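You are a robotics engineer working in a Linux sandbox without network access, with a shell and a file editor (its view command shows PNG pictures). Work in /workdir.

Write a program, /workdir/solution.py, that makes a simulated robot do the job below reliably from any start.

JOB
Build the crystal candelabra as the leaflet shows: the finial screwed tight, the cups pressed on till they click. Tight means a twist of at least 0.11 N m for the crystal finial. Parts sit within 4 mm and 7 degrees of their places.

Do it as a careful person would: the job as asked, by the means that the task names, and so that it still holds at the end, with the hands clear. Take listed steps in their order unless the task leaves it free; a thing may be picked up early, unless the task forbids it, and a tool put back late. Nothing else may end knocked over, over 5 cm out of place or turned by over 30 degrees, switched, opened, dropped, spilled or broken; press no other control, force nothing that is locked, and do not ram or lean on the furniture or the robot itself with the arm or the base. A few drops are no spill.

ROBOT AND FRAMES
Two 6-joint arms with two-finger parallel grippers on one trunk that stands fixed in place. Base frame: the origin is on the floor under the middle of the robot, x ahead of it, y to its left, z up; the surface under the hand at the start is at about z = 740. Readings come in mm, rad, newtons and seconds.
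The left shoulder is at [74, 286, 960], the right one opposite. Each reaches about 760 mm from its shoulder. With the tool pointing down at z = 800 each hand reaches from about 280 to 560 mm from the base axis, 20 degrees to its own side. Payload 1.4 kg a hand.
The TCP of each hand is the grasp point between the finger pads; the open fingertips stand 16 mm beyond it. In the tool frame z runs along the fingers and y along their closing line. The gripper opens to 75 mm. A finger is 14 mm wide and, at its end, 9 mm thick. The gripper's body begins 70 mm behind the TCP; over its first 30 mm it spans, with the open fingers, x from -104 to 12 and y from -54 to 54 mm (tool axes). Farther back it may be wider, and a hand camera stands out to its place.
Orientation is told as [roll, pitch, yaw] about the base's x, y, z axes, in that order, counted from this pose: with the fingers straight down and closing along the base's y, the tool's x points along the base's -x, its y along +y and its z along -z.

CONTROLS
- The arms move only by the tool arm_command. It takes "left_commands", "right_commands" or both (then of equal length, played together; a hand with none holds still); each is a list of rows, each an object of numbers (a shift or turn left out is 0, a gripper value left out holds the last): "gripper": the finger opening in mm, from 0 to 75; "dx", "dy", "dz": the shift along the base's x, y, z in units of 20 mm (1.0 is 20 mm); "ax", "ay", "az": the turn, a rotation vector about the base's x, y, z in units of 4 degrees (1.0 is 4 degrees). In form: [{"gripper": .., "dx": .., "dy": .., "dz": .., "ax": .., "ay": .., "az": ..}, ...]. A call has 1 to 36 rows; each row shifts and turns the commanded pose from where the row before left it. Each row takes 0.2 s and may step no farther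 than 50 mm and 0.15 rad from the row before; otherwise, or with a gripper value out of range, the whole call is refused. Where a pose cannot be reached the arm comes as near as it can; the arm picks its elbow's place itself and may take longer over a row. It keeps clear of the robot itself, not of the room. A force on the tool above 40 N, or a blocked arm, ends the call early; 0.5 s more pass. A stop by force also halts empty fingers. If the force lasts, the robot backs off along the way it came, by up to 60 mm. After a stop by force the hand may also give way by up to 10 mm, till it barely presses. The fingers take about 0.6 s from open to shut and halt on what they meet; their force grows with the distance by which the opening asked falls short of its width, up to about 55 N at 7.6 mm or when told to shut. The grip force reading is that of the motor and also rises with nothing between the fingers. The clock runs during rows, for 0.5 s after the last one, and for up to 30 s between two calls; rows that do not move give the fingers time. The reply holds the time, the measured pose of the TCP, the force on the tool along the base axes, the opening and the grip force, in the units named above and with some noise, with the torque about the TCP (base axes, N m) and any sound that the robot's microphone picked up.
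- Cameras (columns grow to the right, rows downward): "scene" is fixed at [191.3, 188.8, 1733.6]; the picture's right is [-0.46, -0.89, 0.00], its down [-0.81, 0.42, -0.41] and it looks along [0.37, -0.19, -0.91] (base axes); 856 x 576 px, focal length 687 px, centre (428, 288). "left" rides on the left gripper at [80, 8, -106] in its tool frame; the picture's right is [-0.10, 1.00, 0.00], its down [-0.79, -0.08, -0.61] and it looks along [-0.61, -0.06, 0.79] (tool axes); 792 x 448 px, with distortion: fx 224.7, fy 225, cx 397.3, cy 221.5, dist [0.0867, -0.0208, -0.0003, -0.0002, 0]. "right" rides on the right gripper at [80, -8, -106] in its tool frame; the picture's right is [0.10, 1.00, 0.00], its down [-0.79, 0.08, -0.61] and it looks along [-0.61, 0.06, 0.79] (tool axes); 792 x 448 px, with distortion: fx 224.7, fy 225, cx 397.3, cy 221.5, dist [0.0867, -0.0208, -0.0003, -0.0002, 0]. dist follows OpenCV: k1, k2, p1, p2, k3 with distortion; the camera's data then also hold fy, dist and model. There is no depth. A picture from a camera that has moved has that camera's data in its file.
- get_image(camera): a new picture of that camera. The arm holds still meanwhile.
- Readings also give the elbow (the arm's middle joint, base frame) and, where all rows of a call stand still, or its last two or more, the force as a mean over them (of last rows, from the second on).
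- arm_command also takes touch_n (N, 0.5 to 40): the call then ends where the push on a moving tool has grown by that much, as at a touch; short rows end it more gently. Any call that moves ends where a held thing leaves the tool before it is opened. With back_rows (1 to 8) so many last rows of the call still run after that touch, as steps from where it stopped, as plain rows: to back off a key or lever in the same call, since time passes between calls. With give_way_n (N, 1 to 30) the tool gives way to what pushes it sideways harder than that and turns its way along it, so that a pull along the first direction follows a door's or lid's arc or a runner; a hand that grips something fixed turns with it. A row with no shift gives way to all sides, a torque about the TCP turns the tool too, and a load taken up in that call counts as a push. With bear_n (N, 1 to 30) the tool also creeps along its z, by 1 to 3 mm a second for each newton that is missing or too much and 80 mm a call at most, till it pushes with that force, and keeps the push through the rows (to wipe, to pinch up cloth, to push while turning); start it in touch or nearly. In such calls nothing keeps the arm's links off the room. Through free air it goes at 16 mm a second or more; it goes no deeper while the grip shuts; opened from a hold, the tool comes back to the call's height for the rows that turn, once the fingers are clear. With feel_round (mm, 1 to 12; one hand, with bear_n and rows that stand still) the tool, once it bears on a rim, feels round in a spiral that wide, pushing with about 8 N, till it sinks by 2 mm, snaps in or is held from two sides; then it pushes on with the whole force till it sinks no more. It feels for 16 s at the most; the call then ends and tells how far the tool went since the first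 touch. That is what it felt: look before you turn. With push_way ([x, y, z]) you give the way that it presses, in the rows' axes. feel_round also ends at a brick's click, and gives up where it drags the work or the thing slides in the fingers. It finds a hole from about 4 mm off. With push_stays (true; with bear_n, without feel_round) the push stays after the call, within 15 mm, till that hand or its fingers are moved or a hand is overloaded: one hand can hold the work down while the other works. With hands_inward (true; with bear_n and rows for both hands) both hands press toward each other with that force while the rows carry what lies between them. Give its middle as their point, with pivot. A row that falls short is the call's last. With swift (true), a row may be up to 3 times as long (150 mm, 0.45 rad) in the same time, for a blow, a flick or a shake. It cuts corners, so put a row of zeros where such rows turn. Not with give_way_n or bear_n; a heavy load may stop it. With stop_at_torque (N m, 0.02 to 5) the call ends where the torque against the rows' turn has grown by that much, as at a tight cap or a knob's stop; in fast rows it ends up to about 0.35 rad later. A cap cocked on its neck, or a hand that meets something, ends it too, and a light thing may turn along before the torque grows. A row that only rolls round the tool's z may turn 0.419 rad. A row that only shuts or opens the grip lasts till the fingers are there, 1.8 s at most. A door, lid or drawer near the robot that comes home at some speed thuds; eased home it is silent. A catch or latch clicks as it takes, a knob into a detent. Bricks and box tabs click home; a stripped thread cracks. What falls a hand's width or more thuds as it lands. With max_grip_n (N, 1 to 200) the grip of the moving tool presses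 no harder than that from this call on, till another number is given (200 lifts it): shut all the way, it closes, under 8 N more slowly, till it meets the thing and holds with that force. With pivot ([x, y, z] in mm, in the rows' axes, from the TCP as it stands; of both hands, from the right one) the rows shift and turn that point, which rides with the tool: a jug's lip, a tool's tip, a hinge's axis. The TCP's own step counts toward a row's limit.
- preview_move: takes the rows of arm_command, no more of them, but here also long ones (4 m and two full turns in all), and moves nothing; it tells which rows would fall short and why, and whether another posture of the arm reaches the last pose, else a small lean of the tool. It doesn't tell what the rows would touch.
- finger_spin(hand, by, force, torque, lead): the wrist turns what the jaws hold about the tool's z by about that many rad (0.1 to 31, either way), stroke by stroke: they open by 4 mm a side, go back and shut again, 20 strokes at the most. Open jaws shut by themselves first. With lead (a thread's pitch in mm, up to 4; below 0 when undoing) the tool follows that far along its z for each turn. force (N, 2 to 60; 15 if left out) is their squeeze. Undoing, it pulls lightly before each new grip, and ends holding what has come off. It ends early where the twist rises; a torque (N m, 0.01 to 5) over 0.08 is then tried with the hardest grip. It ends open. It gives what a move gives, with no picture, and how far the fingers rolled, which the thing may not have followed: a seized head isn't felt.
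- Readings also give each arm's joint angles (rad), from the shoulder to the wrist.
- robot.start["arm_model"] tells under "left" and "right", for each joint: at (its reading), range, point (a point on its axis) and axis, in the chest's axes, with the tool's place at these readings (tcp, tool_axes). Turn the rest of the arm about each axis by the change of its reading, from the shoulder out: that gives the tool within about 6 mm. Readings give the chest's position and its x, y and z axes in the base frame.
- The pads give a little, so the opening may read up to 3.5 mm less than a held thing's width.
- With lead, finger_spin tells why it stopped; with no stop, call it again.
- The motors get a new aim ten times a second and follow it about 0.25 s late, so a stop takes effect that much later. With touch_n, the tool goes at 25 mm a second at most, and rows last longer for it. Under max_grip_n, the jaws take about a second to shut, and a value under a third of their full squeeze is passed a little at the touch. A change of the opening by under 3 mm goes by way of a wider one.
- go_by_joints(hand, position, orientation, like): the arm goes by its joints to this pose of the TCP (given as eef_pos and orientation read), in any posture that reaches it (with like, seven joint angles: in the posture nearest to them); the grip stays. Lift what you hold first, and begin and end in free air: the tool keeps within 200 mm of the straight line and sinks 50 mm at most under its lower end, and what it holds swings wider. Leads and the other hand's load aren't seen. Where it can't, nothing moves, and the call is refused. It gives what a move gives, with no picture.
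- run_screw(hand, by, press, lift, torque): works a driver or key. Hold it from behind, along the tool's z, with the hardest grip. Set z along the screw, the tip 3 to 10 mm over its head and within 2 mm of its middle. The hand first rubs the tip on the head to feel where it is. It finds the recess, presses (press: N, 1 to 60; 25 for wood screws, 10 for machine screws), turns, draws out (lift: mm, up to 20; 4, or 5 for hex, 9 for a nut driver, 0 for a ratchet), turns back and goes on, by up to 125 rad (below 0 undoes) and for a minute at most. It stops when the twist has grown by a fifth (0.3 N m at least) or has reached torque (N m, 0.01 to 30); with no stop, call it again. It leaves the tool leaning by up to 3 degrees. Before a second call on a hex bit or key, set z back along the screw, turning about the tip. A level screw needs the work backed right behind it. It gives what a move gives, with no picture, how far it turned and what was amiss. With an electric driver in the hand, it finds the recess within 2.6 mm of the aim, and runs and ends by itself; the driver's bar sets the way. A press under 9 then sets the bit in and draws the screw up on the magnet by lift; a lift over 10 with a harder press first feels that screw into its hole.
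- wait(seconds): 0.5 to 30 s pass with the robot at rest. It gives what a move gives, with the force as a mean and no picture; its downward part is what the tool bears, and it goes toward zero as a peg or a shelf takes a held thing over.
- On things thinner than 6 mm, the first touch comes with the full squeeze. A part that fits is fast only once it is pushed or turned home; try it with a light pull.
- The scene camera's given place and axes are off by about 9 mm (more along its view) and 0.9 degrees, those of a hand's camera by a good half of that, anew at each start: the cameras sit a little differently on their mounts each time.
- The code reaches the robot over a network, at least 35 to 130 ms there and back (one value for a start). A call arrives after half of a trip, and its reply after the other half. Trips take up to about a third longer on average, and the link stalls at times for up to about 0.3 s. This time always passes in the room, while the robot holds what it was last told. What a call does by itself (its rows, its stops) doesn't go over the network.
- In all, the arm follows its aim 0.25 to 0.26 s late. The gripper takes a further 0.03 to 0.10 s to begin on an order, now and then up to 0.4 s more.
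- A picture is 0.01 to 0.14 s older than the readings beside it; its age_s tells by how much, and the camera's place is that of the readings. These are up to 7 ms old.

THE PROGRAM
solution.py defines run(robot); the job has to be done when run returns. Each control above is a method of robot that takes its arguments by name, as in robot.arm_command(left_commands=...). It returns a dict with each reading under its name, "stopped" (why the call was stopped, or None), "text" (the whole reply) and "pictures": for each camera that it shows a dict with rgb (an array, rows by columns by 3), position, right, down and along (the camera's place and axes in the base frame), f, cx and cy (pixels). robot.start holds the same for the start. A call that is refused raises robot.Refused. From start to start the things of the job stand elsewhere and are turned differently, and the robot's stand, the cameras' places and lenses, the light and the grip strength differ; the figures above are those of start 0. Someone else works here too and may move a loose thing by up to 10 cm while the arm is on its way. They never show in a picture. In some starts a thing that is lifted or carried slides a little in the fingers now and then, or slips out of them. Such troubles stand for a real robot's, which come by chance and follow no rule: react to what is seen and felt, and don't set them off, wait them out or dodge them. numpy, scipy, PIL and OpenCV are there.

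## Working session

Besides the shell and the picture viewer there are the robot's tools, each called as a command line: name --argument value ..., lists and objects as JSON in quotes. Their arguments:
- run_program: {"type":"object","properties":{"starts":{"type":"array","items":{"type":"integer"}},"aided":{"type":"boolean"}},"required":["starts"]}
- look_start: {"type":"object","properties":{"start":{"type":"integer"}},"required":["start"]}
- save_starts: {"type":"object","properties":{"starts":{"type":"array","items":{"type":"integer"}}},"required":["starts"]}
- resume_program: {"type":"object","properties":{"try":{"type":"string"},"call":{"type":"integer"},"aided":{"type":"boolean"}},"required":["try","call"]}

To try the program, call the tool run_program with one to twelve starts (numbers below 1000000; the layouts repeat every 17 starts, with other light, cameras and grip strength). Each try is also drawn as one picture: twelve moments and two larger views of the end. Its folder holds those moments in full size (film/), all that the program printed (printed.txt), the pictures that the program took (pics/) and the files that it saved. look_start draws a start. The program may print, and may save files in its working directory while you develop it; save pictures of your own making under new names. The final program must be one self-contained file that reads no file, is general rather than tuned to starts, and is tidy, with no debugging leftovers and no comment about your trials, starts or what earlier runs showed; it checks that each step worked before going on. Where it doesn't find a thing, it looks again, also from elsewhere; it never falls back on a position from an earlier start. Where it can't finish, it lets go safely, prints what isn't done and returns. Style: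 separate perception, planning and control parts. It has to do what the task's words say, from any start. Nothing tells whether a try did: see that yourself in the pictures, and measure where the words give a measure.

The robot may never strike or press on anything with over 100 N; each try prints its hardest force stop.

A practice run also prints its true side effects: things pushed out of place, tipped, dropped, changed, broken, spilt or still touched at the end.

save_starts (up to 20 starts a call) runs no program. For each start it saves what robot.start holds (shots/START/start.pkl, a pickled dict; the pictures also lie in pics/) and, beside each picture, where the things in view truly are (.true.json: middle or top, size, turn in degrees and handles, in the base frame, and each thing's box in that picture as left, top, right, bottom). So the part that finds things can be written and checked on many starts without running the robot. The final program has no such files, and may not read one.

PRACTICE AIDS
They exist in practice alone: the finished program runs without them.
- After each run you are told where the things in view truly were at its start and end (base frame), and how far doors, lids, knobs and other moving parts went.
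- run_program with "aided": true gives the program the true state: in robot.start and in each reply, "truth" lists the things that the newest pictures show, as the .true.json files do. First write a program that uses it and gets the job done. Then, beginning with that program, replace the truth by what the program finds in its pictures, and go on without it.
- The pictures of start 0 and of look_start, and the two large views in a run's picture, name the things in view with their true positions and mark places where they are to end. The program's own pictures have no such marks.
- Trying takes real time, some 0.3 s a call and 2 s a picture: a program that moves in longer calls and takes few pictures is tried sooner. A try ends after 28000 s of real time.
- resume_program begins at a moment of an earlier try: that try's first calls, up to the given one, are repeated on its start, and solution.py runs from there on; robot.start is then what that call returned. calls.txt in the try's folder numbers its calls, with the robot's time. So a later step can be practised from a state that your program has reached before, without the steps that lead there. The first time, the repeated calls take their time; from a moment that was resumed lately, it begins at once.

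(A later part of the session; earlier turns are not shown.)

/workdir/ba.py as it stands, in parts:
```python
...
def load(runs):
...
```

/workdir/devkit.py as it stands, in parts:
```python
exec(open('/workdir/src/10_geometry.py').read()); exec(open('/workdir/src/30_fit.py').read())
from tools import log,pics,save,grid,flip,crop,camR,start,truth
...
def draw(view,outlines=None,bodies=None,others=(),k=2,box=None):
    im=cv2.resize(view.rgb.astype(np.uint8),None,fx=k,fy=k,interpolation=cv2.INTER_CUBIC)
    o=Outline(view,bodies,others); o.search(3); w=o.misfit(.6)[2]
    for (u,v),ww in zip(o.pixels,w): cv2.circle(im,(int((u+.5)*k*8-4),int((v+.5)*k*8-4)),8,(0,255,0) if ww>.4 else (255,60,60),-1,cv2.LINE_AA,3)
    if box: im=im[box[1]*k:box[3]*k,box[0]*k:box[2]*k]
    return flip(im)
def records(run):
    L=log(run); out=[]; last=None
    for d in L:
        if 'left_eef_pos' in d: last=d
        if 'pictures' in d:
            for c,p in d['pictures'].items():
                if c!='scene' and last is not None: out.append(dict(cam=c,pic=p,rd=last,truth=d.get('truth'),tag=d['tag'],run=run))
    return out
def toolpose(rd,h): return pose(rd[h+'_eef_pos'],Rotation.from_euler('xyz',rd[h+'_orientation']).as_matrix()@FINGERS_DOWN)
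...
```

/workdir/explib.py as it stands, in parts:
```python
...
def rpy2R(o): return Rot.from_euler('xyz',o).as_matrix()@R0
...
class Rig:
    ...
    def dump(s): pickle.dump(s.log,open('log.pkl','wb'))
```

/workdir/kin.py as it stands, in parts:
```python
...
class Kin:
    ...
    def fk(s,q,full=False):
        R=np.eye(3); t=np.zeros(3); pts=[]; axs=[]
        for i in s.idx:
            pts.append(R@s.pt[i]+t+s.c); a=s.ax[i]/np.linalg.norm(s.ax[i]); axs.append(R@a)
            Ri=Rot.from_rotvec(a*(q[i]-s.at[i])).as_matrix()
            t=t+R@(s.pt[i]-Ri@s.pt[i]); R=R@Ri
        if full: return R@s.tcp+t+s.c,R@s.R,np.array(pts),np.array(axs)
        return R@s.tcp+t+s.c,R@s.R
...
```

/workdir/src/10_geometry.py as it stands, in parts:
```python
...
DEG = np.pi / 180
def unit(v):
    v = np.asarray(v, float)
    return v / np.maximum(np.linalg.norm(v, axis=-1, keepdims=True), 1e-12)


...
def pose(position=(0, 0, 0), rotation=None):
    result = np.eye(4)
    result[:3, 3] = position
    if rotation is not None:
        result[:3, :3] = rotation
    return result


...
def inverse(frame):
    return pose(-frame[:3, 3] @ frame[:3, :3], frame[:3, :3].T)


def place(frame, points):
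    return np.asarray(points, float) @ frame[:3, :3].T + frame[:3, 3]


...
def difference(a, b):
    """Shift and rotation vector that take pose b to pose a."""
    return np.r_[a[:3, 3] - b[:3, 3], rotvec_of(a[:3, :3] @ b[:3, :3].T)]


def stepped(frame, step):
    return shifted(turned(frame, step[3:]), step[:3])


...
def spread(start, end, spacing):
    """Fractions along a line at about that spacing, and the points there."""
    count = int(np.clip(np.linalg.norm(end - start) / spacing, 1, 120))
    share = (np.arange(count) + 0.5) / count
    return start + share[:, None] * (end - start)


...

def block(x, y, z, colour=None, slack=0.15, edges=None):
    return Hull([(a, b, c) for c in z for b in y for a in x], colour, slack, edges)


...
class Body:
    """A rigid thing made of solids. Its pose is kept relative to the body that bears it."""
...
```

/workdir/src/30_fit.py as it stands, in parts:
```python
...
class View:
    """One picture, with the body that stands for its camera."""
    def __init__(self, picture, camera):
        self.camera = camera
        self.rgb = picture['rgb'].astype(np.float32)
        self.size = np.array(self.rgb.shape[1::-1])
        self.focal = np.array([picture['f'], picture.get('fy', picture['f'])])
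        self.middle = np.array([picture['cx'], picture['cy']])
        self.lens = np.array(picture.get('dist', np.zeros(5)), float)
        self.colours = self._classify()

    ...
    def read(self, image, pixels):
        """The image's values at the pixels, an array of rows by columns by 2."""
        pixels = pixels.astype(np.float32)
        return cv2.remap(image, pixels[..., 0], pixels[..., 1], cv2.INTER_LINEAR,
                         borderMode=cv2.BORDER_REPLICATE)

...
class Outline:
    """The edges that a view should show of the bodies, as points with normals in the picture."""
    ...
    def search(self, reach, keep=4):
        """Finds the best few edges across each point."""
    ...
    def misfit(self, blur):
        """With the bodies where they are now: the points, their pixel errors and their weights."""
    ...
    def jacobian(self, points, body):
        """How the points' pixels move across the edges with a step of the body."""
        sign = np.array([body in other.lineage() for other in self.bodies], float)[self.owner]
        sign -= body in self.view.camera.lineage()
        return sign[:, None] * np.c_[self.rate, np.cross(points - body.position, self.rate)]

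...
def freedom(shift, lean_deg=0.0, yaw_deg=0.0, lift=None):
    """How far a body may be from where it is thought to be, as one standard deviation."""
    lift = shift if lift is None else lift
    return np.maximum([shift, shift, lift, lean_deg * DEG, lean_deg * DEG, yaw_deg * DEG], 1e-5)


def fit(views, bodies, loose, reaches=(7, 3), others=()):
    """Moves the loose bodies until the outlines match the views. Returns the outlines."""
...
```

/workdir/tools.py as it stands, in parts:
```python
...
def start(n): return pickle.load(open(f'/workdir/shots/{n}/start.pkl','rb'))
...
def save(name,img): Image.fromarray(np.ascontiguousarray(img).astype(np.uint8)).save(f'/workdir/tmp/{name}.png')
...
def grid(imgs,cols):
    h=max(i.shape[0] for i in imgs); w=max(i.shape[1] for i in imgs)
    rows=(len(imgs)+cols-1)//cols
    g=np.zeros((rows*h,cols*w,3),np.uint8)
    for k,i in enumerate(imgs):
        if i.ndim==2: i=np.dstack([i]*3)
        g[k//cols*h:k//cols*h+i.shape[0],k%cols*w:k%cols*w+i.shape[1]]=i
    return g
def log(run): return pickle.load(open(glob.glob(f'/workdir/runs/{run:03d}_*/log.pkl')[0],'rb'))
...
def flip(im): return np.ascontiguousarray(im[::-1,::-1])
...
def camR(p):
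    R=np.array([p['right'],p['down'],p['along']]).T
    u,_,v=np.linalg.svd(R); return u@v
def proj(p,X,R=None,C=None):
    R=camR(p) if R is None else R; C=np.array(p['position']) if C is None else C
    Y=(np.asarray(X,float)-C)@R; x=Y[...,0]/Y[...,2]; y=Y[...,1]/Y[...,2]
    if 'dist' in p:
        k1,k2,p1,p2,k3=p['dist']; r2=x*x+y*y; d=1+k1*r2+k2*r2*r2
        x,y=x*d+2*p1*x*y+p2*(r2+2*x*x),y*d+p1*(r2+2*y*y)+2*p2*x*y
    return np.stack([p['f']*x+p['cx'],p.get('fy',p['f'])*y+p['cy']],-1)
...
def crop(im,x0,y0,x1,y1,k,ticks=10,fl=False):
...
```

```bash
cd /workdir; export OMP_NUM_THREADS=1 OPENBLAS_NUM_THREADS=1; cat > t3.py <<'E'
from devkit import *
R=records(5)
for i,r in enumerate(R): print(i,r['cam'],r['tag'],r['rd'][r['cam']+'_width'],np.round(r['rd'][r['cam']+'_eef_pos']),end=' | ')
ims=[flip(R[i]['pic']['rgb']) for i in (2,4,6,8)]
ims+=[flip(start(n)['pictures'][c]['rgb']) for n,c in ((3,'left'),(7,'right'))]
save('a',grid(ims,2))
E
python3 t3.py; cat > t4.py <<'E'
from tools import *; from kin import *
for run,st in ((5,0),):
  K={h:Kin(start(st),h) for h in('left','right')}; prev={h:np.array(start(st)[h+'_joint angles']) for h in K}
  for d in log(run):
    if 'left_eef_pos' not in d: continue
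    for h in K:
        q=np.array(d[h+'_joint angles'])
        if np.abs(q-prev[h]).max()<.004: continue
        p,R=K[h].fk(q); pr=np.array(d[h+'_eef_pos']); Rr=rpy2R(d[h+'_orientation'])
        qr,_=K[h].ik(pr,Rr,q); qc,e=K[h].ik(*d['cmd'][h],q); I=K[h].idx
        print(h[0],'fk',p-pr,'dq',np.degrees(q-prev[h])[I].round(0),'lag',np.degrees(qc-qr)[I],round(e,1)); prev[h]=q
E
python3 t4.py
```

```text
0 left grip 75.0 [440. 502. 804.] | 1 left grip 49.9 [439. 502. 803.] | 2 left grip 25.0 [441. 502. 801.] | 3 left grip 0.1 [440. 501. 801.] | 4 right grip 75.1 [ 440. -473.  803.] | 5 right grip 50.2 [ 440. -472.  801.] | 6 right grip 25.2 [ 440. -472.  801.] | 7 right grip 0.0 [ 440. -472.  800.] | 8 left  74.7 [350. 301. 899.] | 9 left  74.7 [391. 295. 817.] | 10 left  74.7 [389. 221. 811.] | 11 left  74.7 [388. 151. 826.] | 12 left  74.7 [467. 228. 831.] | 13 left  74.7 [526. 231. 831.] | 14 left  74.7 [540. 230. 827.] | 15 left  74.7 [540. 229. 842.] | 16 left  74.7 [540. 230. 837.] | 17 left  74.7 [430.  81. 828.] | 18 left  74.7 [459.  40. 850.] | 19 left  74.7 [459.  41. 935.] | 20 left  74.7 [495.  -3. 971.] | 21 left  74.7 [ 494.   -4. 1004.] | 22 right  74.9 [ 381. -229.  899.] | 23 right  74.9 [ 386. -230.  816.] | 24 right  74.9 [ 455. -229.  816.] | 25 right  74.9 [ 456. -180.  830.] | 26 right  74.9 [ 490. -229.  859.] | 27 right  74.9 [ 560. -230.  883.] | 28 right  74.9 [ 599. -229.  914.] | 29 right  74.9 [ 560. -229.  911.] | 30 right  74.9 [ 560. -260.  912.] | 31 right  74.9 [452. -80. 939.] | 32 right  74.9 [496.  -5. 972.] | 33 left  74.7 [400.  62. 962.] | 34 right  74.9 [401. -99. 960.] | 35 left  74.7 [400.  61. 962.] | l fk [0.07 0.28 0.09] dq [-45. -10.  16.  -5.   0. -45.] lag [-0.19  0.12 -0.57  0.34 -0.17 -0.3 ] 0.0
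r fk [ 0.46 -0.1  -0.08] dq [-19.  -1.  13. -12.   0. -19.] lag [-0.28  0.49  0.11 -0.07 -0.13 -0.62] 0.0
l fk [0.14 0.43 0.38] dq [-26.  33. -35.   1.   0. -26.] lag [-0.2   0.49 -0.83  0.75 -0.44 -0.2 ] 0.0
l fk [ 0.29 -0.08  0.16] dq [-0.  0. -0.  0.  0.  0.] lag [-0.01  0.44 -0.67  0.77 -0.44 -0.24] 0.0
r fk [-0.08 -0.01 -0.43] dq [-17.  30. -28.  -2.   0. -18.] lag [-0.17  0.43 -0.86  0.73 -0.43 -0.28] 0.0
l fk [0.06 0.03 0.11] dq [  1.  10.   5. -14.   0.   1.] lag [ 0.11  0.29  0.36 -0.48 -0.36 -0.01] 0.0
l fk [ 0.22  0.44 -0.05] dq [-0.  0. -0.  0.  0.  0.] lag [ 0.1   0.18  0.36 -0.52 -0.44 -0.02] 0.0
l fk [0.32 0.31 0.28] dq [ 0.  0.  0. -1. -0.  0.] lag [ 0.08  0.17  0.    0.2  -0.27 -0.03] 0.0
l fk [ 0.16 -0.    0.37] dq [ 0.  0.  0.  0. -0.  0.] lag [ 0.09  0.16  0.01 -0.07 -0.21 -0.02] 0.0
l fk [-0.06  0.66  0.4 ] dq [-1. -9. -6. 15. -0. -1.] lag [ 0.14 -0.78  0.4  -0.23 -0.05 -0.14] 0.0
r fk [0.58 0.15 0.38] dq [  1.  10.   4. -15.   0.   0.] lag [ 0.2   0.39  0.03  0.04 -0.37  0.2 ] 0.0
r fk [0.51 0.17 0.01] dq [ 0.  0.  0.  0. -0.  0.] lag [ 0.18  0.13 -0.03  0.07 -0.12  0.29] 0.0
r fk [ 0.62  0.46 -0.43] dq [ 0.  0.  0. -0.  0.  0.] lag [ 0.09  0.15 -0.24  0.36 -0.2   0.21] 0.0
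r fk [0.2  0.17 0.29] dq [ -1. -10.  -5.  16.  -0.  -1.] lag [-0.1  -0.36 -0.3   0.2   0.06 -0.16] 0.0
l fk [ 0.13 -0.05  0.19] dq [ 26. -36.  51. -25.  -0.  26.] lag [ 0.19 -0.45  0.26 -0.31  0.08  0.47] 0.0
l fk [ 0.48 -0.08  0.28] dq [  1.  -1.  34. -63.   1.   1.] lag [-0.06  0.49 -0.21  0.23 -0.01  0.14] 0.0
l fk [0.57 0.03 0.39] dq [ 14.   2.   3. -10.   3.   3.] lag [ 0.09  0.59 -0.28 -0.23 -0.16 -0.15] 0.0
l fk [0.13 0.3  0.18] dq [11.  1. -6.  5.  1.  1.] lag [ 0.02  0.51 -0.76  0.61 -0.17 -0.28] 0.0
l fk [0.68 0.44 0.23] dq [-12.   9.  -4. -14.   6.   3.] lag [-0.26  0.66 -0.7   0.17  0.06 -0.12] 0.0
l fk [0.56 0.45 0.2 ] dq [ -3.  10. -24.  24.  -3.  -0.] lag [-0.    0.89 -1.44  0.87 -0.09 -0.12] 0.0
l fk [-0.2   0.62 -0.3 ] dq [ -2.  17. -38.  45.  -8.  -9.] lag [-0.13  0.75 -1.06  0.95 -0.39 -0.32] 0.0
l fk [ 0.33 -0.16  0.53] dq [ -1.  10. -23.  26.   8.  48.] lag [-0.11  0.15  0.05 -0.    0.08  0.21] 0.0
l fk [-0.16 -0.23  0.01] dq [ -0.  -8.  17. -16. -21. -87.] lag [ 0.   -0.24 -0.3   0.42 -0.04 -0.17] 0.0
l fk [-0.1  -0.1  -0.18] dq [ 21. -26.  60. -68.   5.  33.] lag [ 0.04 -0.27  0.21 -0.29 -0.27 -0.03] 0.0
l fk [0.31 0.42 0.33] dq [  4.   4. -12.   8.   6.   5.] lag [-0.08  0.11 -0.22  0.13  0.02  0.16] 0.0
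l fk [ 0.19 -0.08  0.38] dq [ -0. -10. -10.  20.  -0.   0.] lag [ 0.05 -0.33 -0.46  0.18 -0.    0.2 ] 0.0
l fk [-0.56 -0.23 -0.29] dq [  3.  17. -37.  29.   2.   1.] lag [ 0.22  0.43 -0.61  0.46  0.28  0.33] 0.0
l fk [0.14 0.78 0.07] dq [  0.   6. -20.  18.   0.   0.] lag [ 0.1   0.71 -0.51  0.21  0.13 -0.08] 0.0
l fk [ 0.03  0.1  -0.51] dq [-10. -32.  53. -15.   3.   5.] lag [-0.23 -0.62  0.32 -0.01  0.13 -0.12] 0.0
r fk [ 0.16 -0.04  0.34] dq [ 34. -24.  35. -20.   2.  34.] lag [-0.01 -0.63  0.47 -0.17  0.24 -0.02] 0.0
r fk [0.59 0.52 0.22] dq [  1.  -9.  47. -74.   1.  -9.] lag [-0.06 -0.17  0.44 -0.08 -0.45 -0.26] 0.0
r fk [ 0.19  0.27 -0.02] dq [ -0.  12. -17.   5.   7.   6.] lag [-0.21  0.19 -0.11  0.18 -0.11  0.26] 0.0
r fk [ 0.57 -0.31  0.14] dq [  3.   5. -20.  30. -11. -12.] lag [ 0.08  0.19 -0.37  0.61 -0.08 -0.39] 0.0
r fk [ 0.26  0.27 -0.21] dq [ -5.  -7.  13. -25.  10.  10.] lag [ 0.13 -0.33  0.53 -0.71  0.85  0.34] 0.0
r fk [ 0.1   0.82 -0.41] dq [ -2.   9. -19.   9.  -1.  -1.] lag [-0.05  0.48 -0.19  0.07 -0.13 -0.17] 0.0
r fk [-0.27  0.06 -0.5 ] dq [ -1.   5. -15.  10.  -1.  -1.] lag [-0.22  0.7  -0.44  0.18 -0.32 -0.27] 0.0
r fk [0.58 0.49 0.34] dq [ -4.   8. -23.  39. -24. -37.] lag [-0.14  0.4  -0.48  0.41 -0.14 -0.27] 0.0
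r fk [ 0.14 -0.09  0.02] dq [ 2. -0.  1.  1. 34. 64.] lag [ 0.07  0.59 -0.74  0.73  0.07  0.22] 0.0
r fk [ 0.18  0.31 -0.06] dq [ 20. -26.  39. -32. -23. -39.] lag [ 0.08 -0.43  0.49 -0.23 -0.27 -0.35] 0.0
r fk [ 0.37 -0.26  0.08] dq [  6.  19. -36.  21.   4.   3.] lag [0.21 0.08 0.22 0.02 0.44 0.36] 0.0
r fk [ 0.09  0.2  -0.45] dq [ -4. -28.  38. -10.  -3.  -3.] lag [-0.05 -0.61  1.03 -0.6   0.05 -0.04] 0.0
l fk [0.11 0.14 0.21] dq [ 10.   1.   2. -13.  -2.  -4.] lag [ 0.17  0.21  0.4  -0.73 -0.34 -0.41] 0.0
r fk [ 0.29 -0.03  0.3 ] dq [ 0. -0.  0.  0.  0.  0.] lag [-0.08 -0.58  0.85 -0.68  0.02 -0.04] 0.0
l fk [-0.3  -0.39  0.21] dq [0. 0. 0. 0. 0. 0.] lag [ 0.02  0.2   0.41 -0.73 -0.37 -0.44] 0.0
r fk [-0.    0.17  0.02] dq [  7.  22. -34.  35.  16.  40.] lag [-0.    0.49 -0.42  0.36  0.12  0.25] 0.0
```

View /workdir/tmp/a.png

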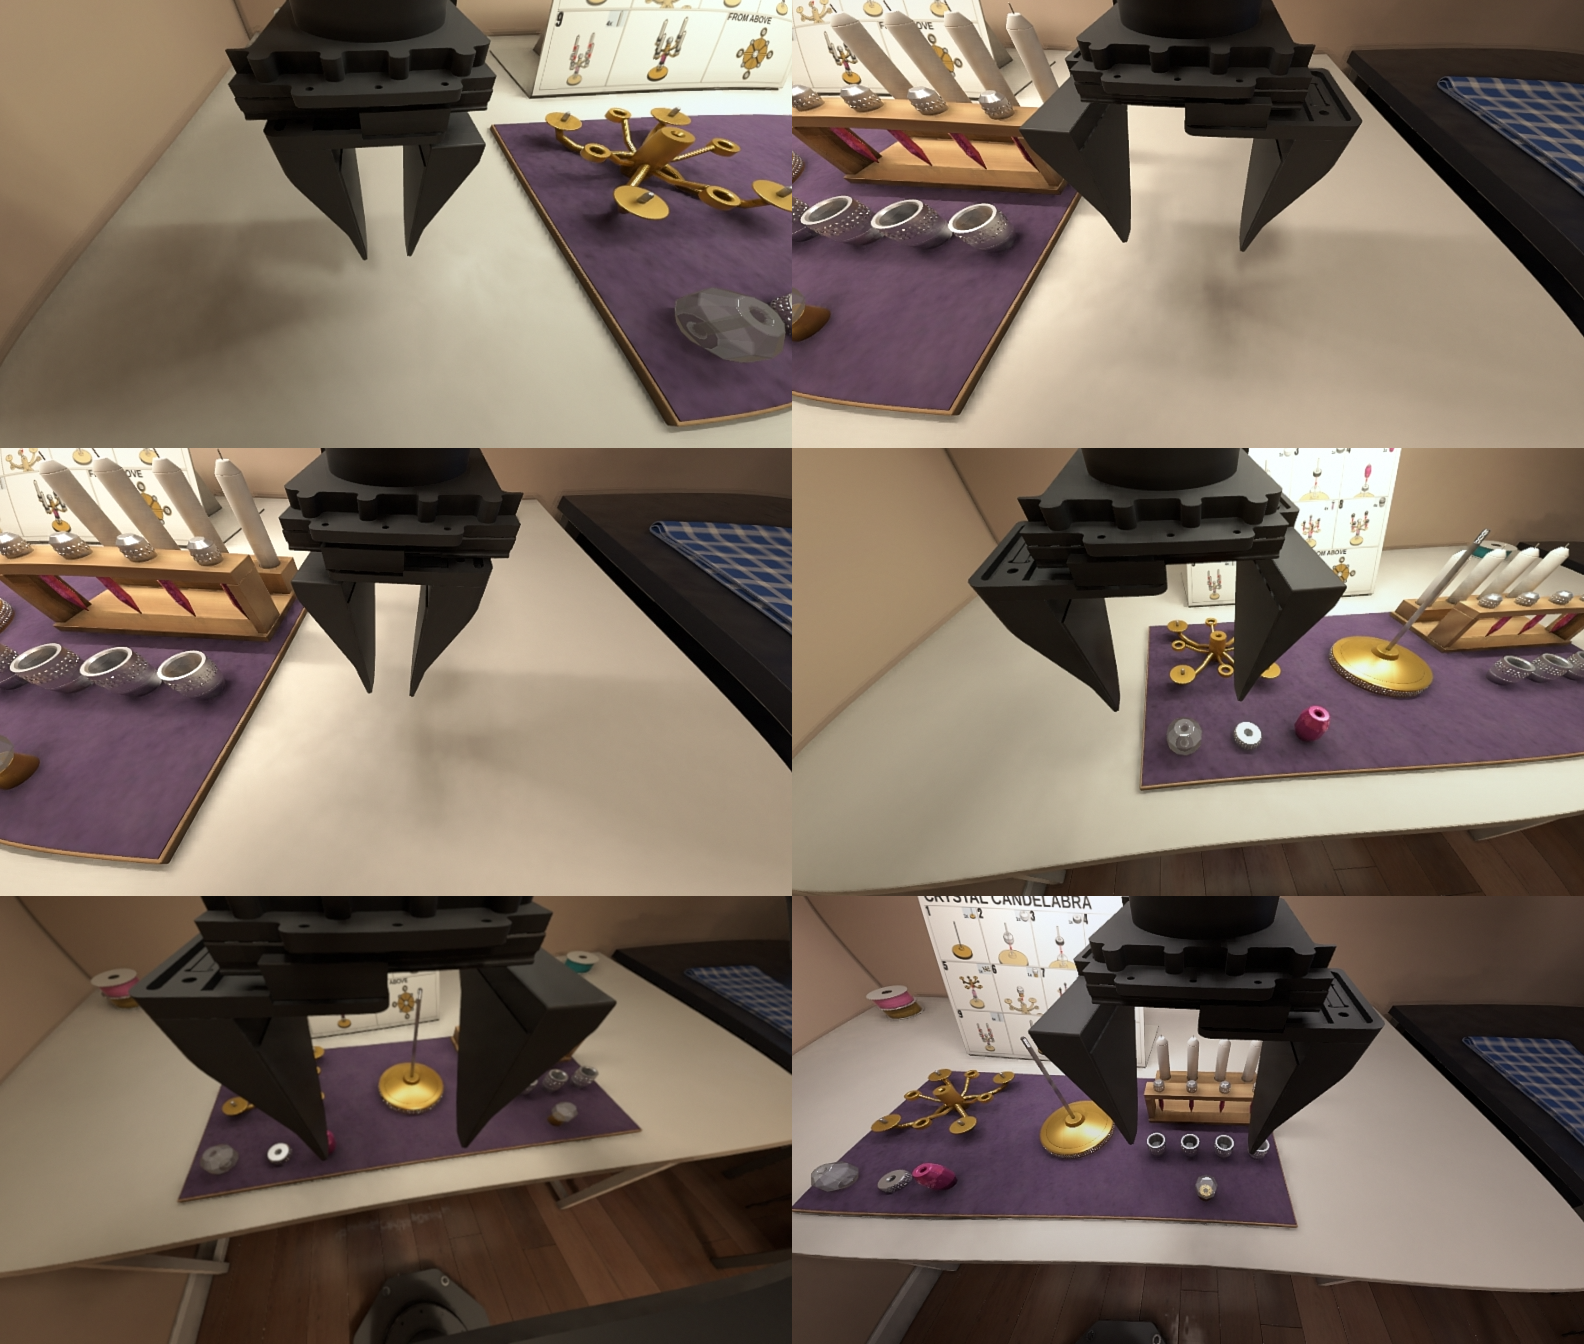

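```bash
cd /workdir; cat ba.py; python3 - <<'E'
from devkit import *
R=records(5)
save('a',grid([crop(R[0]['pic']['rgb'],180,150,620,448,3,20,True),crop(R[4]['pic']['rgb'],180,150,620,448,3,20,True)],1))
E
```

```text
from devkit import *
from scipy.spatial import cKDTree
import sys
FIX={'mz','bin','bz','f_r0','f_top','b_h','s_h','p_h','n_h','u_h','d_h','c_in','c_ri','a_r0','c_pt'}
def sig(s): return (s.profile.tobytes()+s.frame.tobytes()) if isinstance(s,Lathe) else s.corners.tobytes()
def run_ba(V,scheds,names=None):
    global D
    names=names or [k for k in D if k not in FIX]; D0=dict(D)
    for reach,blur in scheds:
        S=shapes(D); pert={}
        for j,k in enumerate(names):
            S2=shapes({**D,k:D[k]+.02})
            for nm in S:
                for a,b in zip(S[nm],S2[nm]):
                    if sig(a)!=sig(b): pert.setdefault(id(a),[]).append((j,b))
        n=len(names)+3; A=np.diag(np.r_[np.ones(len(names))/2.0**2,1/2.**2,1/2.**2,1/2.**2]); g=np.zeros(n); keep=[]; tot=[]
        for r,v,hand,T0,mk in V:
            B=mk(S); o=Outline(v,B,[hand],spacing=4); o.search(reach); pts,e,w=o.misfit(blur)
            if len(pts)<30: continue
            J=np.zeros((len(pts),n)); Jc=o.jacobian(pts,hand)
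            for si in np.unique(o.solid):
                sol=o.solids[si]; m=np.nonzero(o.solid==si)[0]; b=B[o.owner[m[0]]]; eye=unplace(b.world,v.camera.position); sp=4*max(np.linalg.norm(sol.centre-eye),60)/v.focal[0]
                for j,s2 in pert.get(id(sol),()):
                    X=place(b.world,s2.outline(eye,sp)[0])
                    if not len(X): continue
                    d,i=cKDTree(X).query(pts[m]); ok=d<.15
                    J[m[ok],j]=np.einsum('ni,ni->n',X[i[ok]]-pts[m[ok]],o.rate[m[ok]])/.02
            if LENS:
                J[:,-3]=np.einsum('ni,ni->n',o.normal,o.pixels-v.middle)/v.focal[0]; J[:,-2:]=o.normal
            W=w/(3*o.noise**2+blur**2); pr=freedom(10,5,5)**-2
            Hc=(Jc.T*W)@Jc+np.diag(pr); gc=(Jc.T*W)@e-pr*difference(hand.world,T0); X=(Jc.T*W)@J; Hi=np.linalg.inv(Hc)
            A+=(J.T*W)@J-X.T@Hi@X; g+=(J.T*W)@e-X.T@Hi@gc; keep.append((hand,Hi,gc,X,v)); tot.append((w.mean(),np.sqrt((w*e*e).sum()/w.sum())))
        x=np.linalg.solve(A,g); sd=np.sqrt(np.diag(np.linalg.inv(A)))
        for j,k in enumerate(names): D[k]=round(D[k]+float(np.clip(1.3*x[j],-2,2)),3)
        for hand,Hi,gc,X,v in keep:
            hand.world=stepped(hand.world,Hi@(gc-X@x)); v.focal=v.focal+x[-3]; v.middle=v.middle+x[-2:]
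        print(reach,np.mean(tot,0),V[0][1].focal,V[0][1].middle,flush=True)
    print('  '.join(f'{k}={D[k]:.1f}({s:.1f})' for k,s in zip(names,sd)))
    json.dump(D,open('D.json','w'))
LENS=False
def load(runs):
    V=[]; S=shapes(D)
    for run in runs:
        for r in records(run):
            if r['tag']=='grip': continue
            v,hand=mkview(r); T0=hand.world; mk=(lambda S,T=r['truth']:layout(S,T))
            o=fit([v],mk(S),{hand:freedom(8,4,4)},(30,20,12,6,3),[hand]); w=o[0].misfit(.6)[2].mean()
            if w>.3: V.append((r,v,hand,T0,mk))
            else: print('drop',run,r['cam'],w)
    return V
if __name__=='__main__':
    V=load((3,5)); FIX|={'f_zr','f_zt','f_rt'}; run_ba(V,[(4,1.2),(3,1),(3,.7),(3,.6)]); LENS=True; run_ba(V,[(3,.6)]*2)
    pickle.dump([(r['run'],r['cam'],r['rd'],T0,hand.world,v.camera.world) for r,v,hand,T0,mk in V],open('poses.pkl','wb'))
    S=shapes(D); R=[x for x in V if x[0]['run']==5]
    save('a',grid([draw(R[i][1],bodies=R[i][4](S),others=[R[i][2]],k=2,box=(200,30,600,280)) for i in (2,5,11,15,17,21)],2))
```

View /workdir/tmp/a.png

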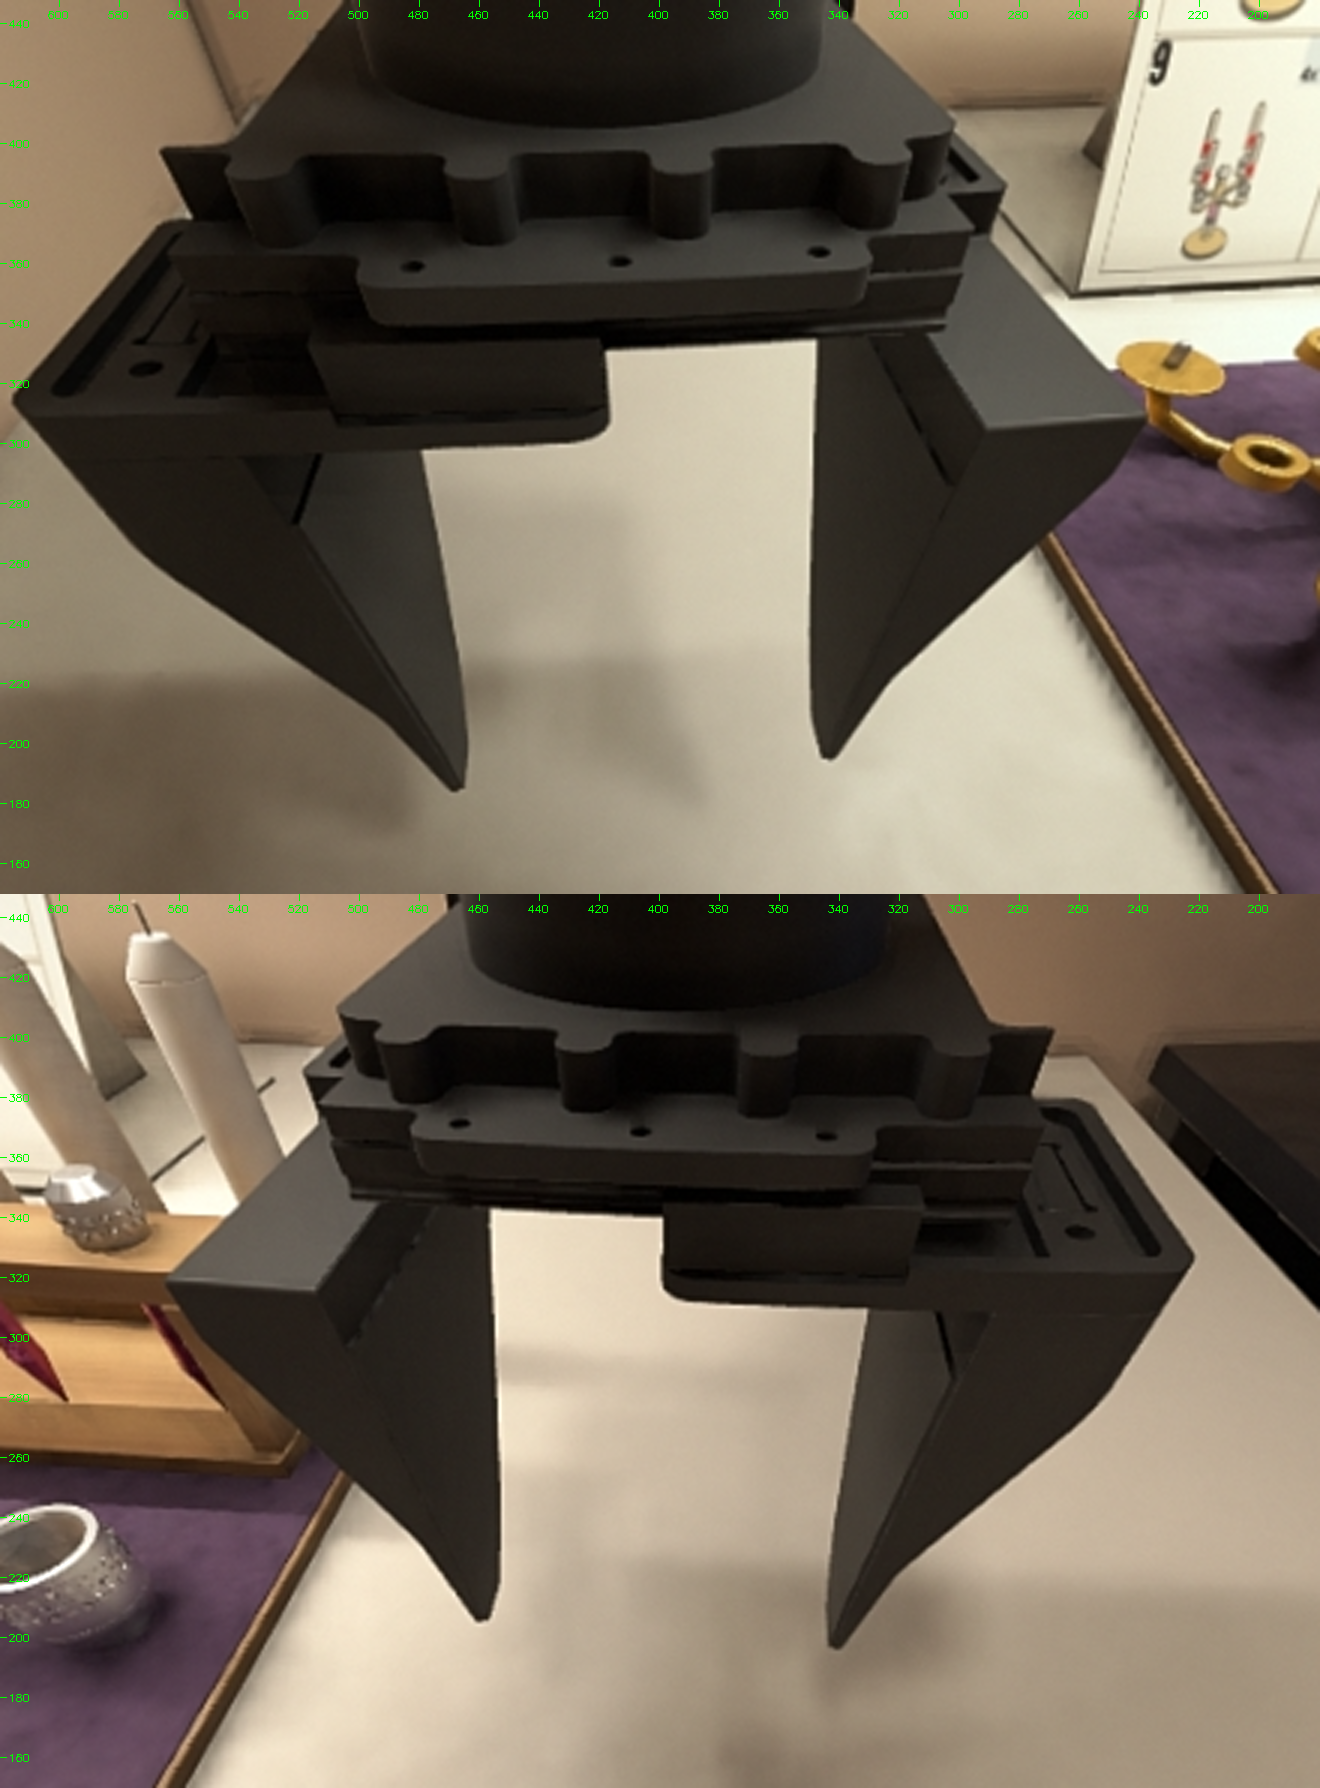

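```bash
cd /workdir; export OMP_NUM_THREADS=1 OPENBLAS_NUM_THREADS=1
python3 - <<'E'
s=open('src/10_geometry.py').read()
s=s.replace('''def block(x, y, z,''','''class Wire:
    """A run of edges through the points, which hides nothing. Outward points off the thing."""

    hollow = True

    def __init__(self, points, outward, colour=None, slack=0.1):
        self.points, self.outward = np.array(points, float), outward
        self.colour, self.slack = colour, slack
        self.centre = self.points.mean(axis=0)

    def outline(self, eye, spacing):
        runs = [(spread(a, b, spacing), unit(b - a)) for a, b in zip(self.points, self.points[1:])]
        points = np.vstack([points for points, _ in runs])
        tangents = np.vstack([np.tile(tangent, (len(points), 1)) for points, tangent in runs])
        return points, tangents, np.tile(self.outward, (len(points), 1))


def block(x, y, z,''')
open('src/10_geometry.py','w').write(s)
s=open('src/30_fit.py').read()
s=s.replace("self.middle = np.array([picture['cx'], picture['cy']])","self.middle = np.array([picture['cx'], picture['cy']]) - 0.5")
open('src/30_fit.py','w').write(s)
E
cat > fba.py <<'E'
from devkit import *
import glob
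from scipy.optimize import least_squares
P=dict(o0=[7,2.9,14.5],o1=[7,7.5,-11],o2=[7,24,-48],i0=[0,0,15.5],i1=[-8,0,14],i2=[-19,0.5,0],i3=[-36,2,-19],t=[7,0,16.0],r=[0,0,-66.])
if os.path.exists('F.json'): P=json.load(open('F.json'))
def wires(P,side):
    m=np.array([1,side,1]); g=lambda *k:np.array([P[x] for x in k])*m
    t=np.array(P['t'])
    return [Wire(g('o0','o1','o2'),(0,side,0),'dark'),Wire(g('i1','i2','i3'),(0,-side,0),'dark'),Wire(np.array([t+(0,.2,0),t+(0,2.6,0)])*m,(0,0,1),'dark')]
def bodies(P,w,cam):
    s=1 if cam=='left' else -1
    r=np.array(P['r'])
    return [Body('f',wires(P,k),pose((0,k*w/2,0))) for k in(1,-1)]+([Body('rail',[Wire([r+(0,-s*2,0),r+(0,-s*20,0)],(0,0,1),'dark')])] if w>70 else [])
G=[]
for f in sorted(glob.glob('shots/*/start.pkl')):
    n=int(f.split('/')[1]); s=start(n)
    for c in('left','right'): G.append((n,c,[(s['pictures'][c],s)]))
for run in(3,5):
    for c in('left','right'):
        R=[(r['pic'],r['rd']) for r in records(run) if r['cam']==c and r['rd'][c+'_width']>10]
        G.append((f'r{run}',c,R[:5]))
E=[]
for n,c,L in G:
    p,rd=L[0]; M=inverse(toolpose(rd,c))@pose(p['position'],camR(p)); cam=Body('cam',(),M)
    E.append(dict(n=n,c=c,M=M,cam=cam,V=[(View(p,cam),rd[c+'_width']) for p,rd in L]))
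def calib(e,reaches):
    for v,w in e['V'][:1]:
        o=fit([v],bodies(P,w,e['c']),{e['cam']:freedom(8,.7,.7)},reaches)
    return o[0].misfit(.6)[2].mean()
for e in E: e['q']=calib(e,(60,40,24,12,6,3))
print(np.round([e['q'] for e in E],2))
names=[(k,j) for k in P for j in range(3) if not (k=='r' and j==1) and not (k=='t' and j==1)]; P0={k:list(v) for k,v in P.items()}
for it,(reach,blur) in enumerate([(5,1.5),(4,1),(3,.8),(3,.6),(3,.6),(3,.5)]):
    n=len(names); A=np.eye(n)/1.5**2; g=np.zeros(n); keep=[]; tot=[]
    for e in E:
        if e['q']<.35: continue
        Js,Jcs,es,Ws=[],[],[],[]
        for v,w in e['V']:
            B=bodies(P,w,e['c']); o=Outline(v,B,spacing=2.5); o.search(reach); pts,er,wt=o.misfit(blur); J=np.zeros((len(pts),n))
            for j,(k,a) in enumerate(names):
                P2={x:list(y) for x,y in P.items()}; P2[k][a]+=.002; o2=Outline(v,bodies(P2,w,e['c']),spacing=2.5)
                if len(o2.points)==len(pts): J[:,j]=np.einsum('ni,ni->n',o2.points-pts,o.rate)/.002
            Js.append(J); Jcs.append(o.jacobian(pts,e['cam'])); es.append(er); Ws.append(wt/(3*o.noise**2+blur**2)); tot.append((wt.mean(),np.sqrt((wt*er*er).sum()/wt.sum())))
        J,Jc,er,W=np.vstack(Js),np.vstack(Jcs),np.concatenate(es),np.concatenate(Ws); pr=freedom(6,.6,.6)**-2
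        Hc=(Jc.T*W)@Jc+np.diag(pr); gc=(Jc.T*W)@er-pr*difference(e['cam'].world,e['M']); X=(Jc.T*W)@J; Hi=np.linalg.inv(Hc)
        A+=(J.T*W)@J-X.T@Hi@X; g+=(J.T*W)@er-X.T@Hi@gc; keep.append((e,Hi,gc,X))
    x=np.linalg.solve(A,g)
    for (k,a),d in zip(names,x): P[k][a]=round(P[k][a]+d,2)
    for e,Hi,gc,X in keep: e['cam'].world=stepped(e['cam'].world,Hi@(gc-X@x)); e['H']=Hi
    print(np.mean(tot,0),flush=True)
print(P); json.dump(P,open('F.json','w'))
Dm=np.array([difference(e['cam'].world,e['M'])/np.r_[1,1,1,DEG,DEG,DEG] for e in E if 'H' in e]); print(Dm.mean(0),Dm.std(0),Dm.min(0),Dm.max(0))
for e in E:
    if str(e['n']) in('0','14','r3','r5','3') and 'H' in e: print(e['n'],e['c'],difference(e['cam'].world,e['M'])/np.r_[1,1,1,DEG,DEG,DEG],np.sqrt(np.diag(e['H']))/np.r_[1,1,1,DEG,DEG,DEG])
S=[e for e in E if e['n']=='r5']+sorted(E,key=lambda e:e['q'])[:4]
save('a',grid([draw(e['V'][0][0],bodies=bodies(P,e['V'][0][1],e['c']),box=(180,150,620,400)) for e in S],2))
E
time python3 fba.py
```

```text
[0.57 0.67 0.61 0.64 0.65 0.58 0.57 0.66 0.53 0.68 0.64 0.67 0.63 0.67 0.63 0.68 0.56 0.67 0.63 0.71 0.4  0.46 0.6  0.53 0.57 0.61 0.53 0.65 0.56 0.71 0.68 0.44 0.57
 0.4  0.62 0.51 0.62 0.66 0.56 0.39 0.57 0.65 0.63 0.65 0.59 0.62 0.59 0.5  0.58 0.68 0.6  0.68 0.57 0.69 0.51 0.53 0.61 0.58 0.56 0.63 0.6  0.48 0.5  0.58 0.62 0.42
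 0.6  0.57 0.56 0.62 0.63 0.63 0.58 0.5  0.68 0.61 0.68 0.71]
[0.72 0.9 ]
[0.74 0.31]
[0.74 0.25]
[0.73 0.23]
[0.74 0.22]
[0.74 0.21]
{'o0': [np.float64(5.52), np.float64(2.96), np.float64(14.82)], 'o1': [np.float64(5.81), np.float64(7.4), np.float64(-11.05)], 'o2': [np.float64(6.44), np.float64(22.24), np.float64(-48.12)], 'i0': [np.float64(0.0), np.float64(0.0), np.float64(15.5)], 'i1': [np.float64(-7.0), np.float64(-0.07), np.float64(13.17)], 'i2': [np.float64(-17.32), np.float64(-0.06), np.float64(1.95)], 'i3': [np.float64(-36.19), np.float64(1.14), np.float64(-19.44)], 't': [np.float64(5.57), 0, np.float64(15.76)], 'r': [np.float64(2.14), 0, np.float64(-71.21)]}
[-0.11  0.02  0.14  0.13  0.    0.  ] [4.58 3.15 6.14 0.44 0.29 0.21] [-11.44  -7.11 -16.54  -0.9   -0.62  -0.48] [10.41  7.16 13.79  1.57  0.83  0.61]
0 left [-2.56 -5.07 -2.86  0.23  0.1  -0.03] [0.37 1.22 0.21 0.25 0.22 0.42]
0 right [ 5.11 -3.23 -3.52 -0.23  0.06  0.23] [0.45 1.18 0.3  0.21 0.25 0.42]
14 left [-0.45 -1.14 -4.02  0.34 -0.29  0.01] [0.43 1.28 0.24 0.25 0.24 0.45]
14 right [ 4.22 -3.    0.85 -0.9   0.3   0.25] [0.43 1.14 0.26 0.21 0.24 0.41]
3 left [-11.44  -1.18  10.59   0.13   0.27   0.09] [0.28 1.1  0.18 0.25 0.19 0.41]
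3 right [-0.84 -1.82 -2.67  0.22 -0.26 -0.06] [0.44 1.24 0.25 0.24 0.24 0.43]
r3 left [-0.73 -0.54 -4.67  0.43 -0.19  0.16] [0.2  0.83 0.11 0.15 0.11 0.29]
r3 right [ 4.08 -3.03  0.94 -0.81  0.34  0.21] [0.21 0.71 0.12 0.12 0.11 0.26]
r5 left [-2.79 -5.9  -2.99  0.09  0.27 -0.26] [0.18 0.3  0.11 0.07 0.1  0.11]
r5 right [ 5.02 -2.89 -3.31 -0.18  0.11  0.36] [0.21 0.33 0.14 0.07 0.12 0.12]
real	1m18.500s
user	1m12.689s
sys	0m2.750s
```

View /workdir/tmp/a.png

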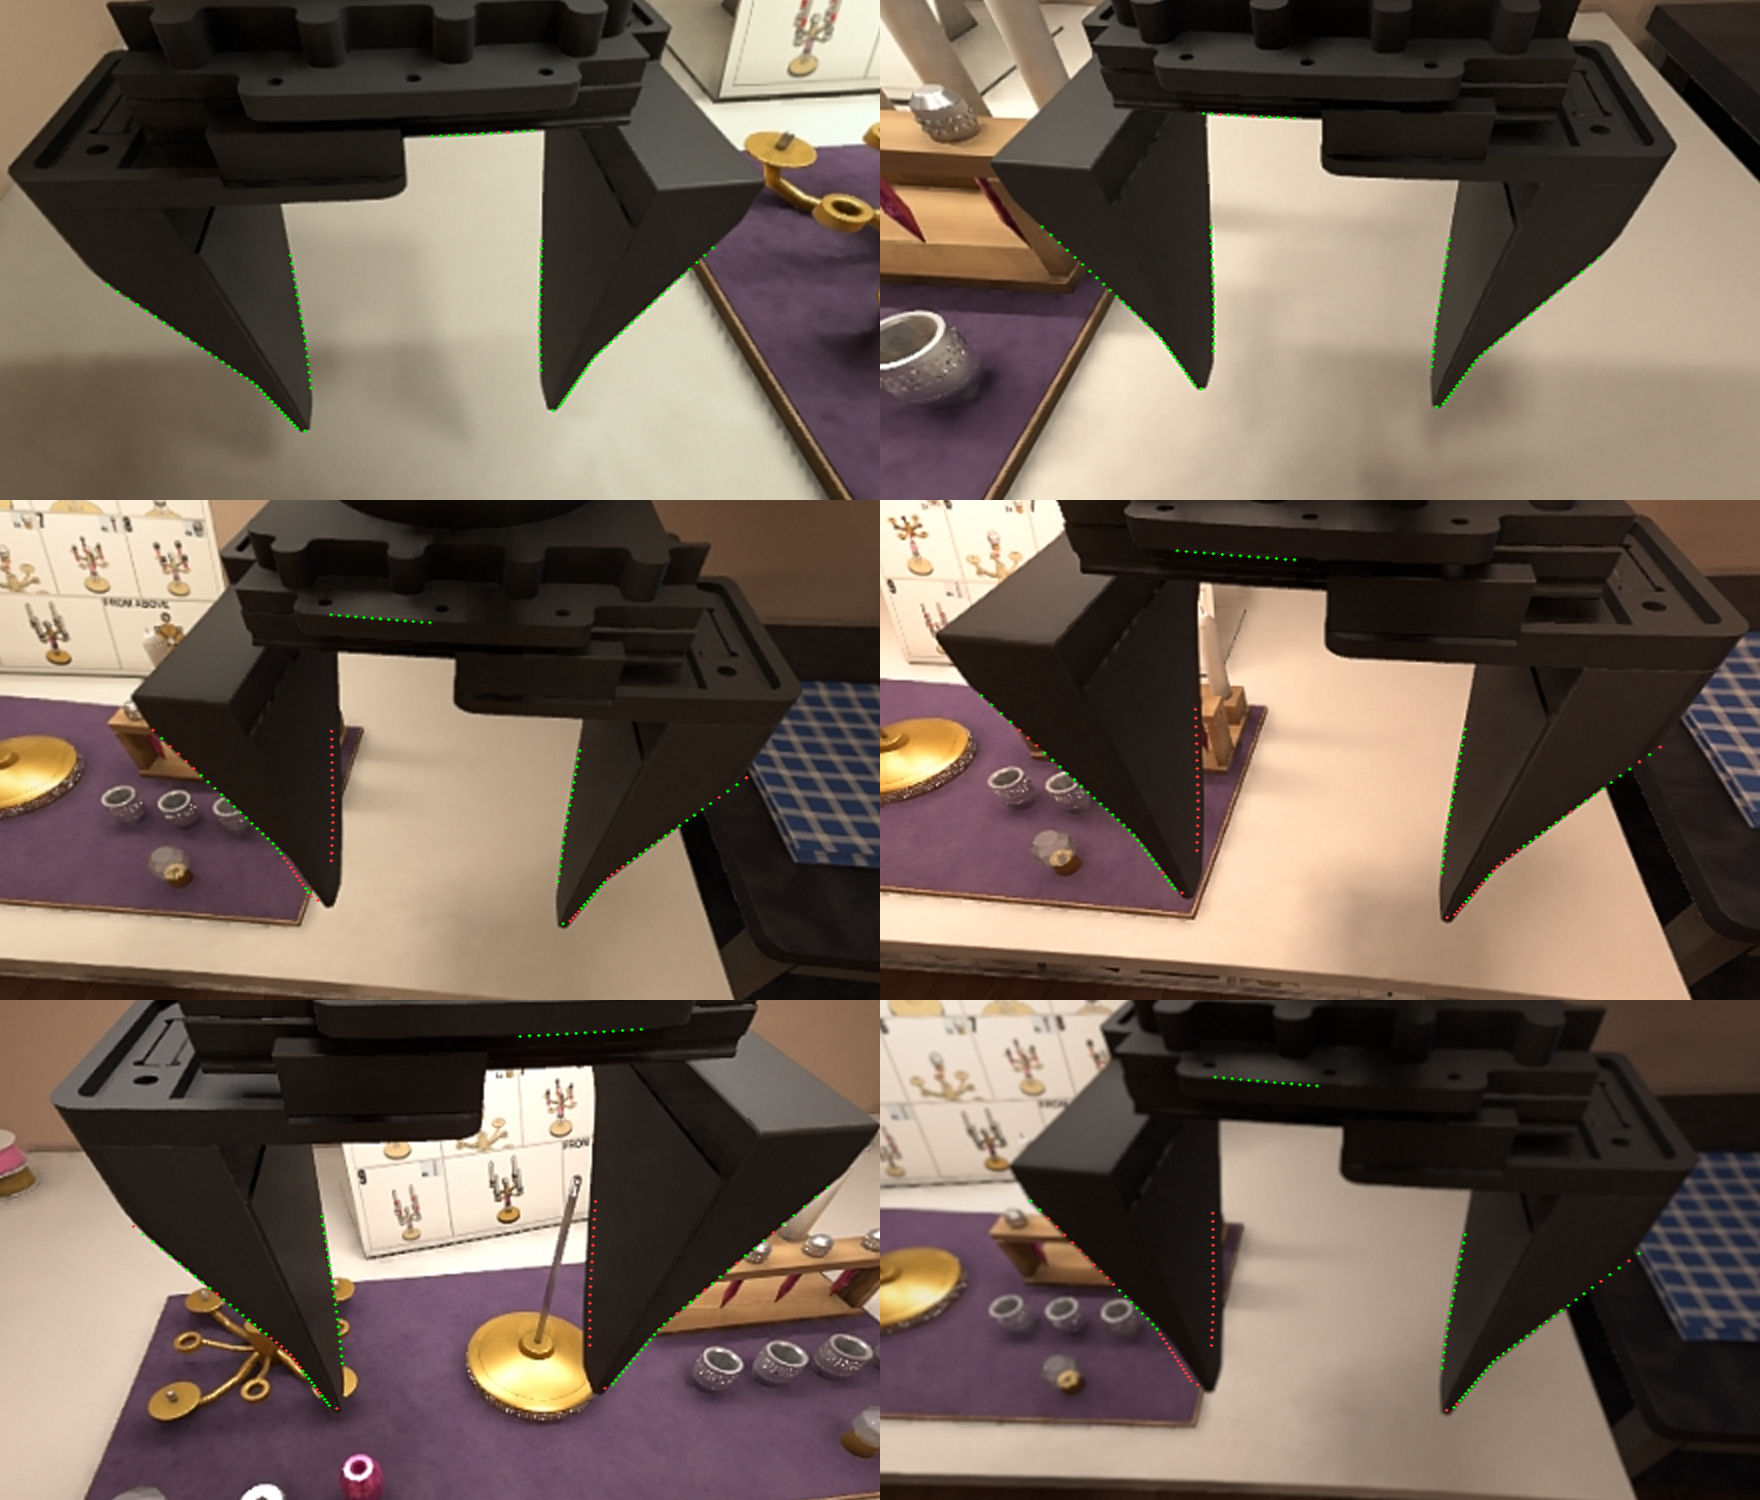

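```bash
cd /workdir; export OMP_NUM_THREADS=1 OPENBLAS_NUM_THREADS=1; cat > t3.py <<'E'
from devkit import *
from tools import proj
from kin import Kin
L=log(5); out=[]; last=None
def overlay(p,rd,hands,k=2,fl=True):
    im=cv2.resize(p['rgb'],None,fx=k,fy=k,interpolation=cv2.INTER_CUBIC); im=(255*(im/255.)**.6).astype(np.uint8)
    for h in hands:
        T=toolpose(rd,h); K=Kin(start(0),h); _,_,pts,_=K.fk(rd[h+'_joint angles'],True)
        for X,c in [(place(T,x),(0,255,0)) for x in((0,0,0),(80,0,-106),(0,0,-70),(-104,0,-70),(-44,0,-130))]+[(x,(255,0,0)) for x in pts]:
            u=proj(p,X)
            if np.abs(u).max()<3000: cv2.circle(im,tuple(int(a*k) for a in u),4,c,-1)
    return flip(im) if fl else im
for d in L:
    if 'left_eef_pos' in d: last=d
    if 'pictures' in d and last and last['t']>L[-3].get('t',0)-12:
        for c,p in d['pictures'].items(): out.append((c,p,last))
print([(c,rd['t']) for c,p,rd in out])
ims=[overlay(p,rd,[h for h in('left','right') if h!=c],fl=c!='scene') for c,p,rd in out[-4:]]
save('a',grid([cv2.resize(i,None,fx=.6,fy=.6,interpolation=cv2.INTER_AREA) for i in ims],2))
E
python3 t3.py
```

```text
[('right', 79.2), ('right', 82.6), ('right', 84.4), ('left', 87.6), ('right', 87.6), ('left', 90.4), ('scene', 90.4)]
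```

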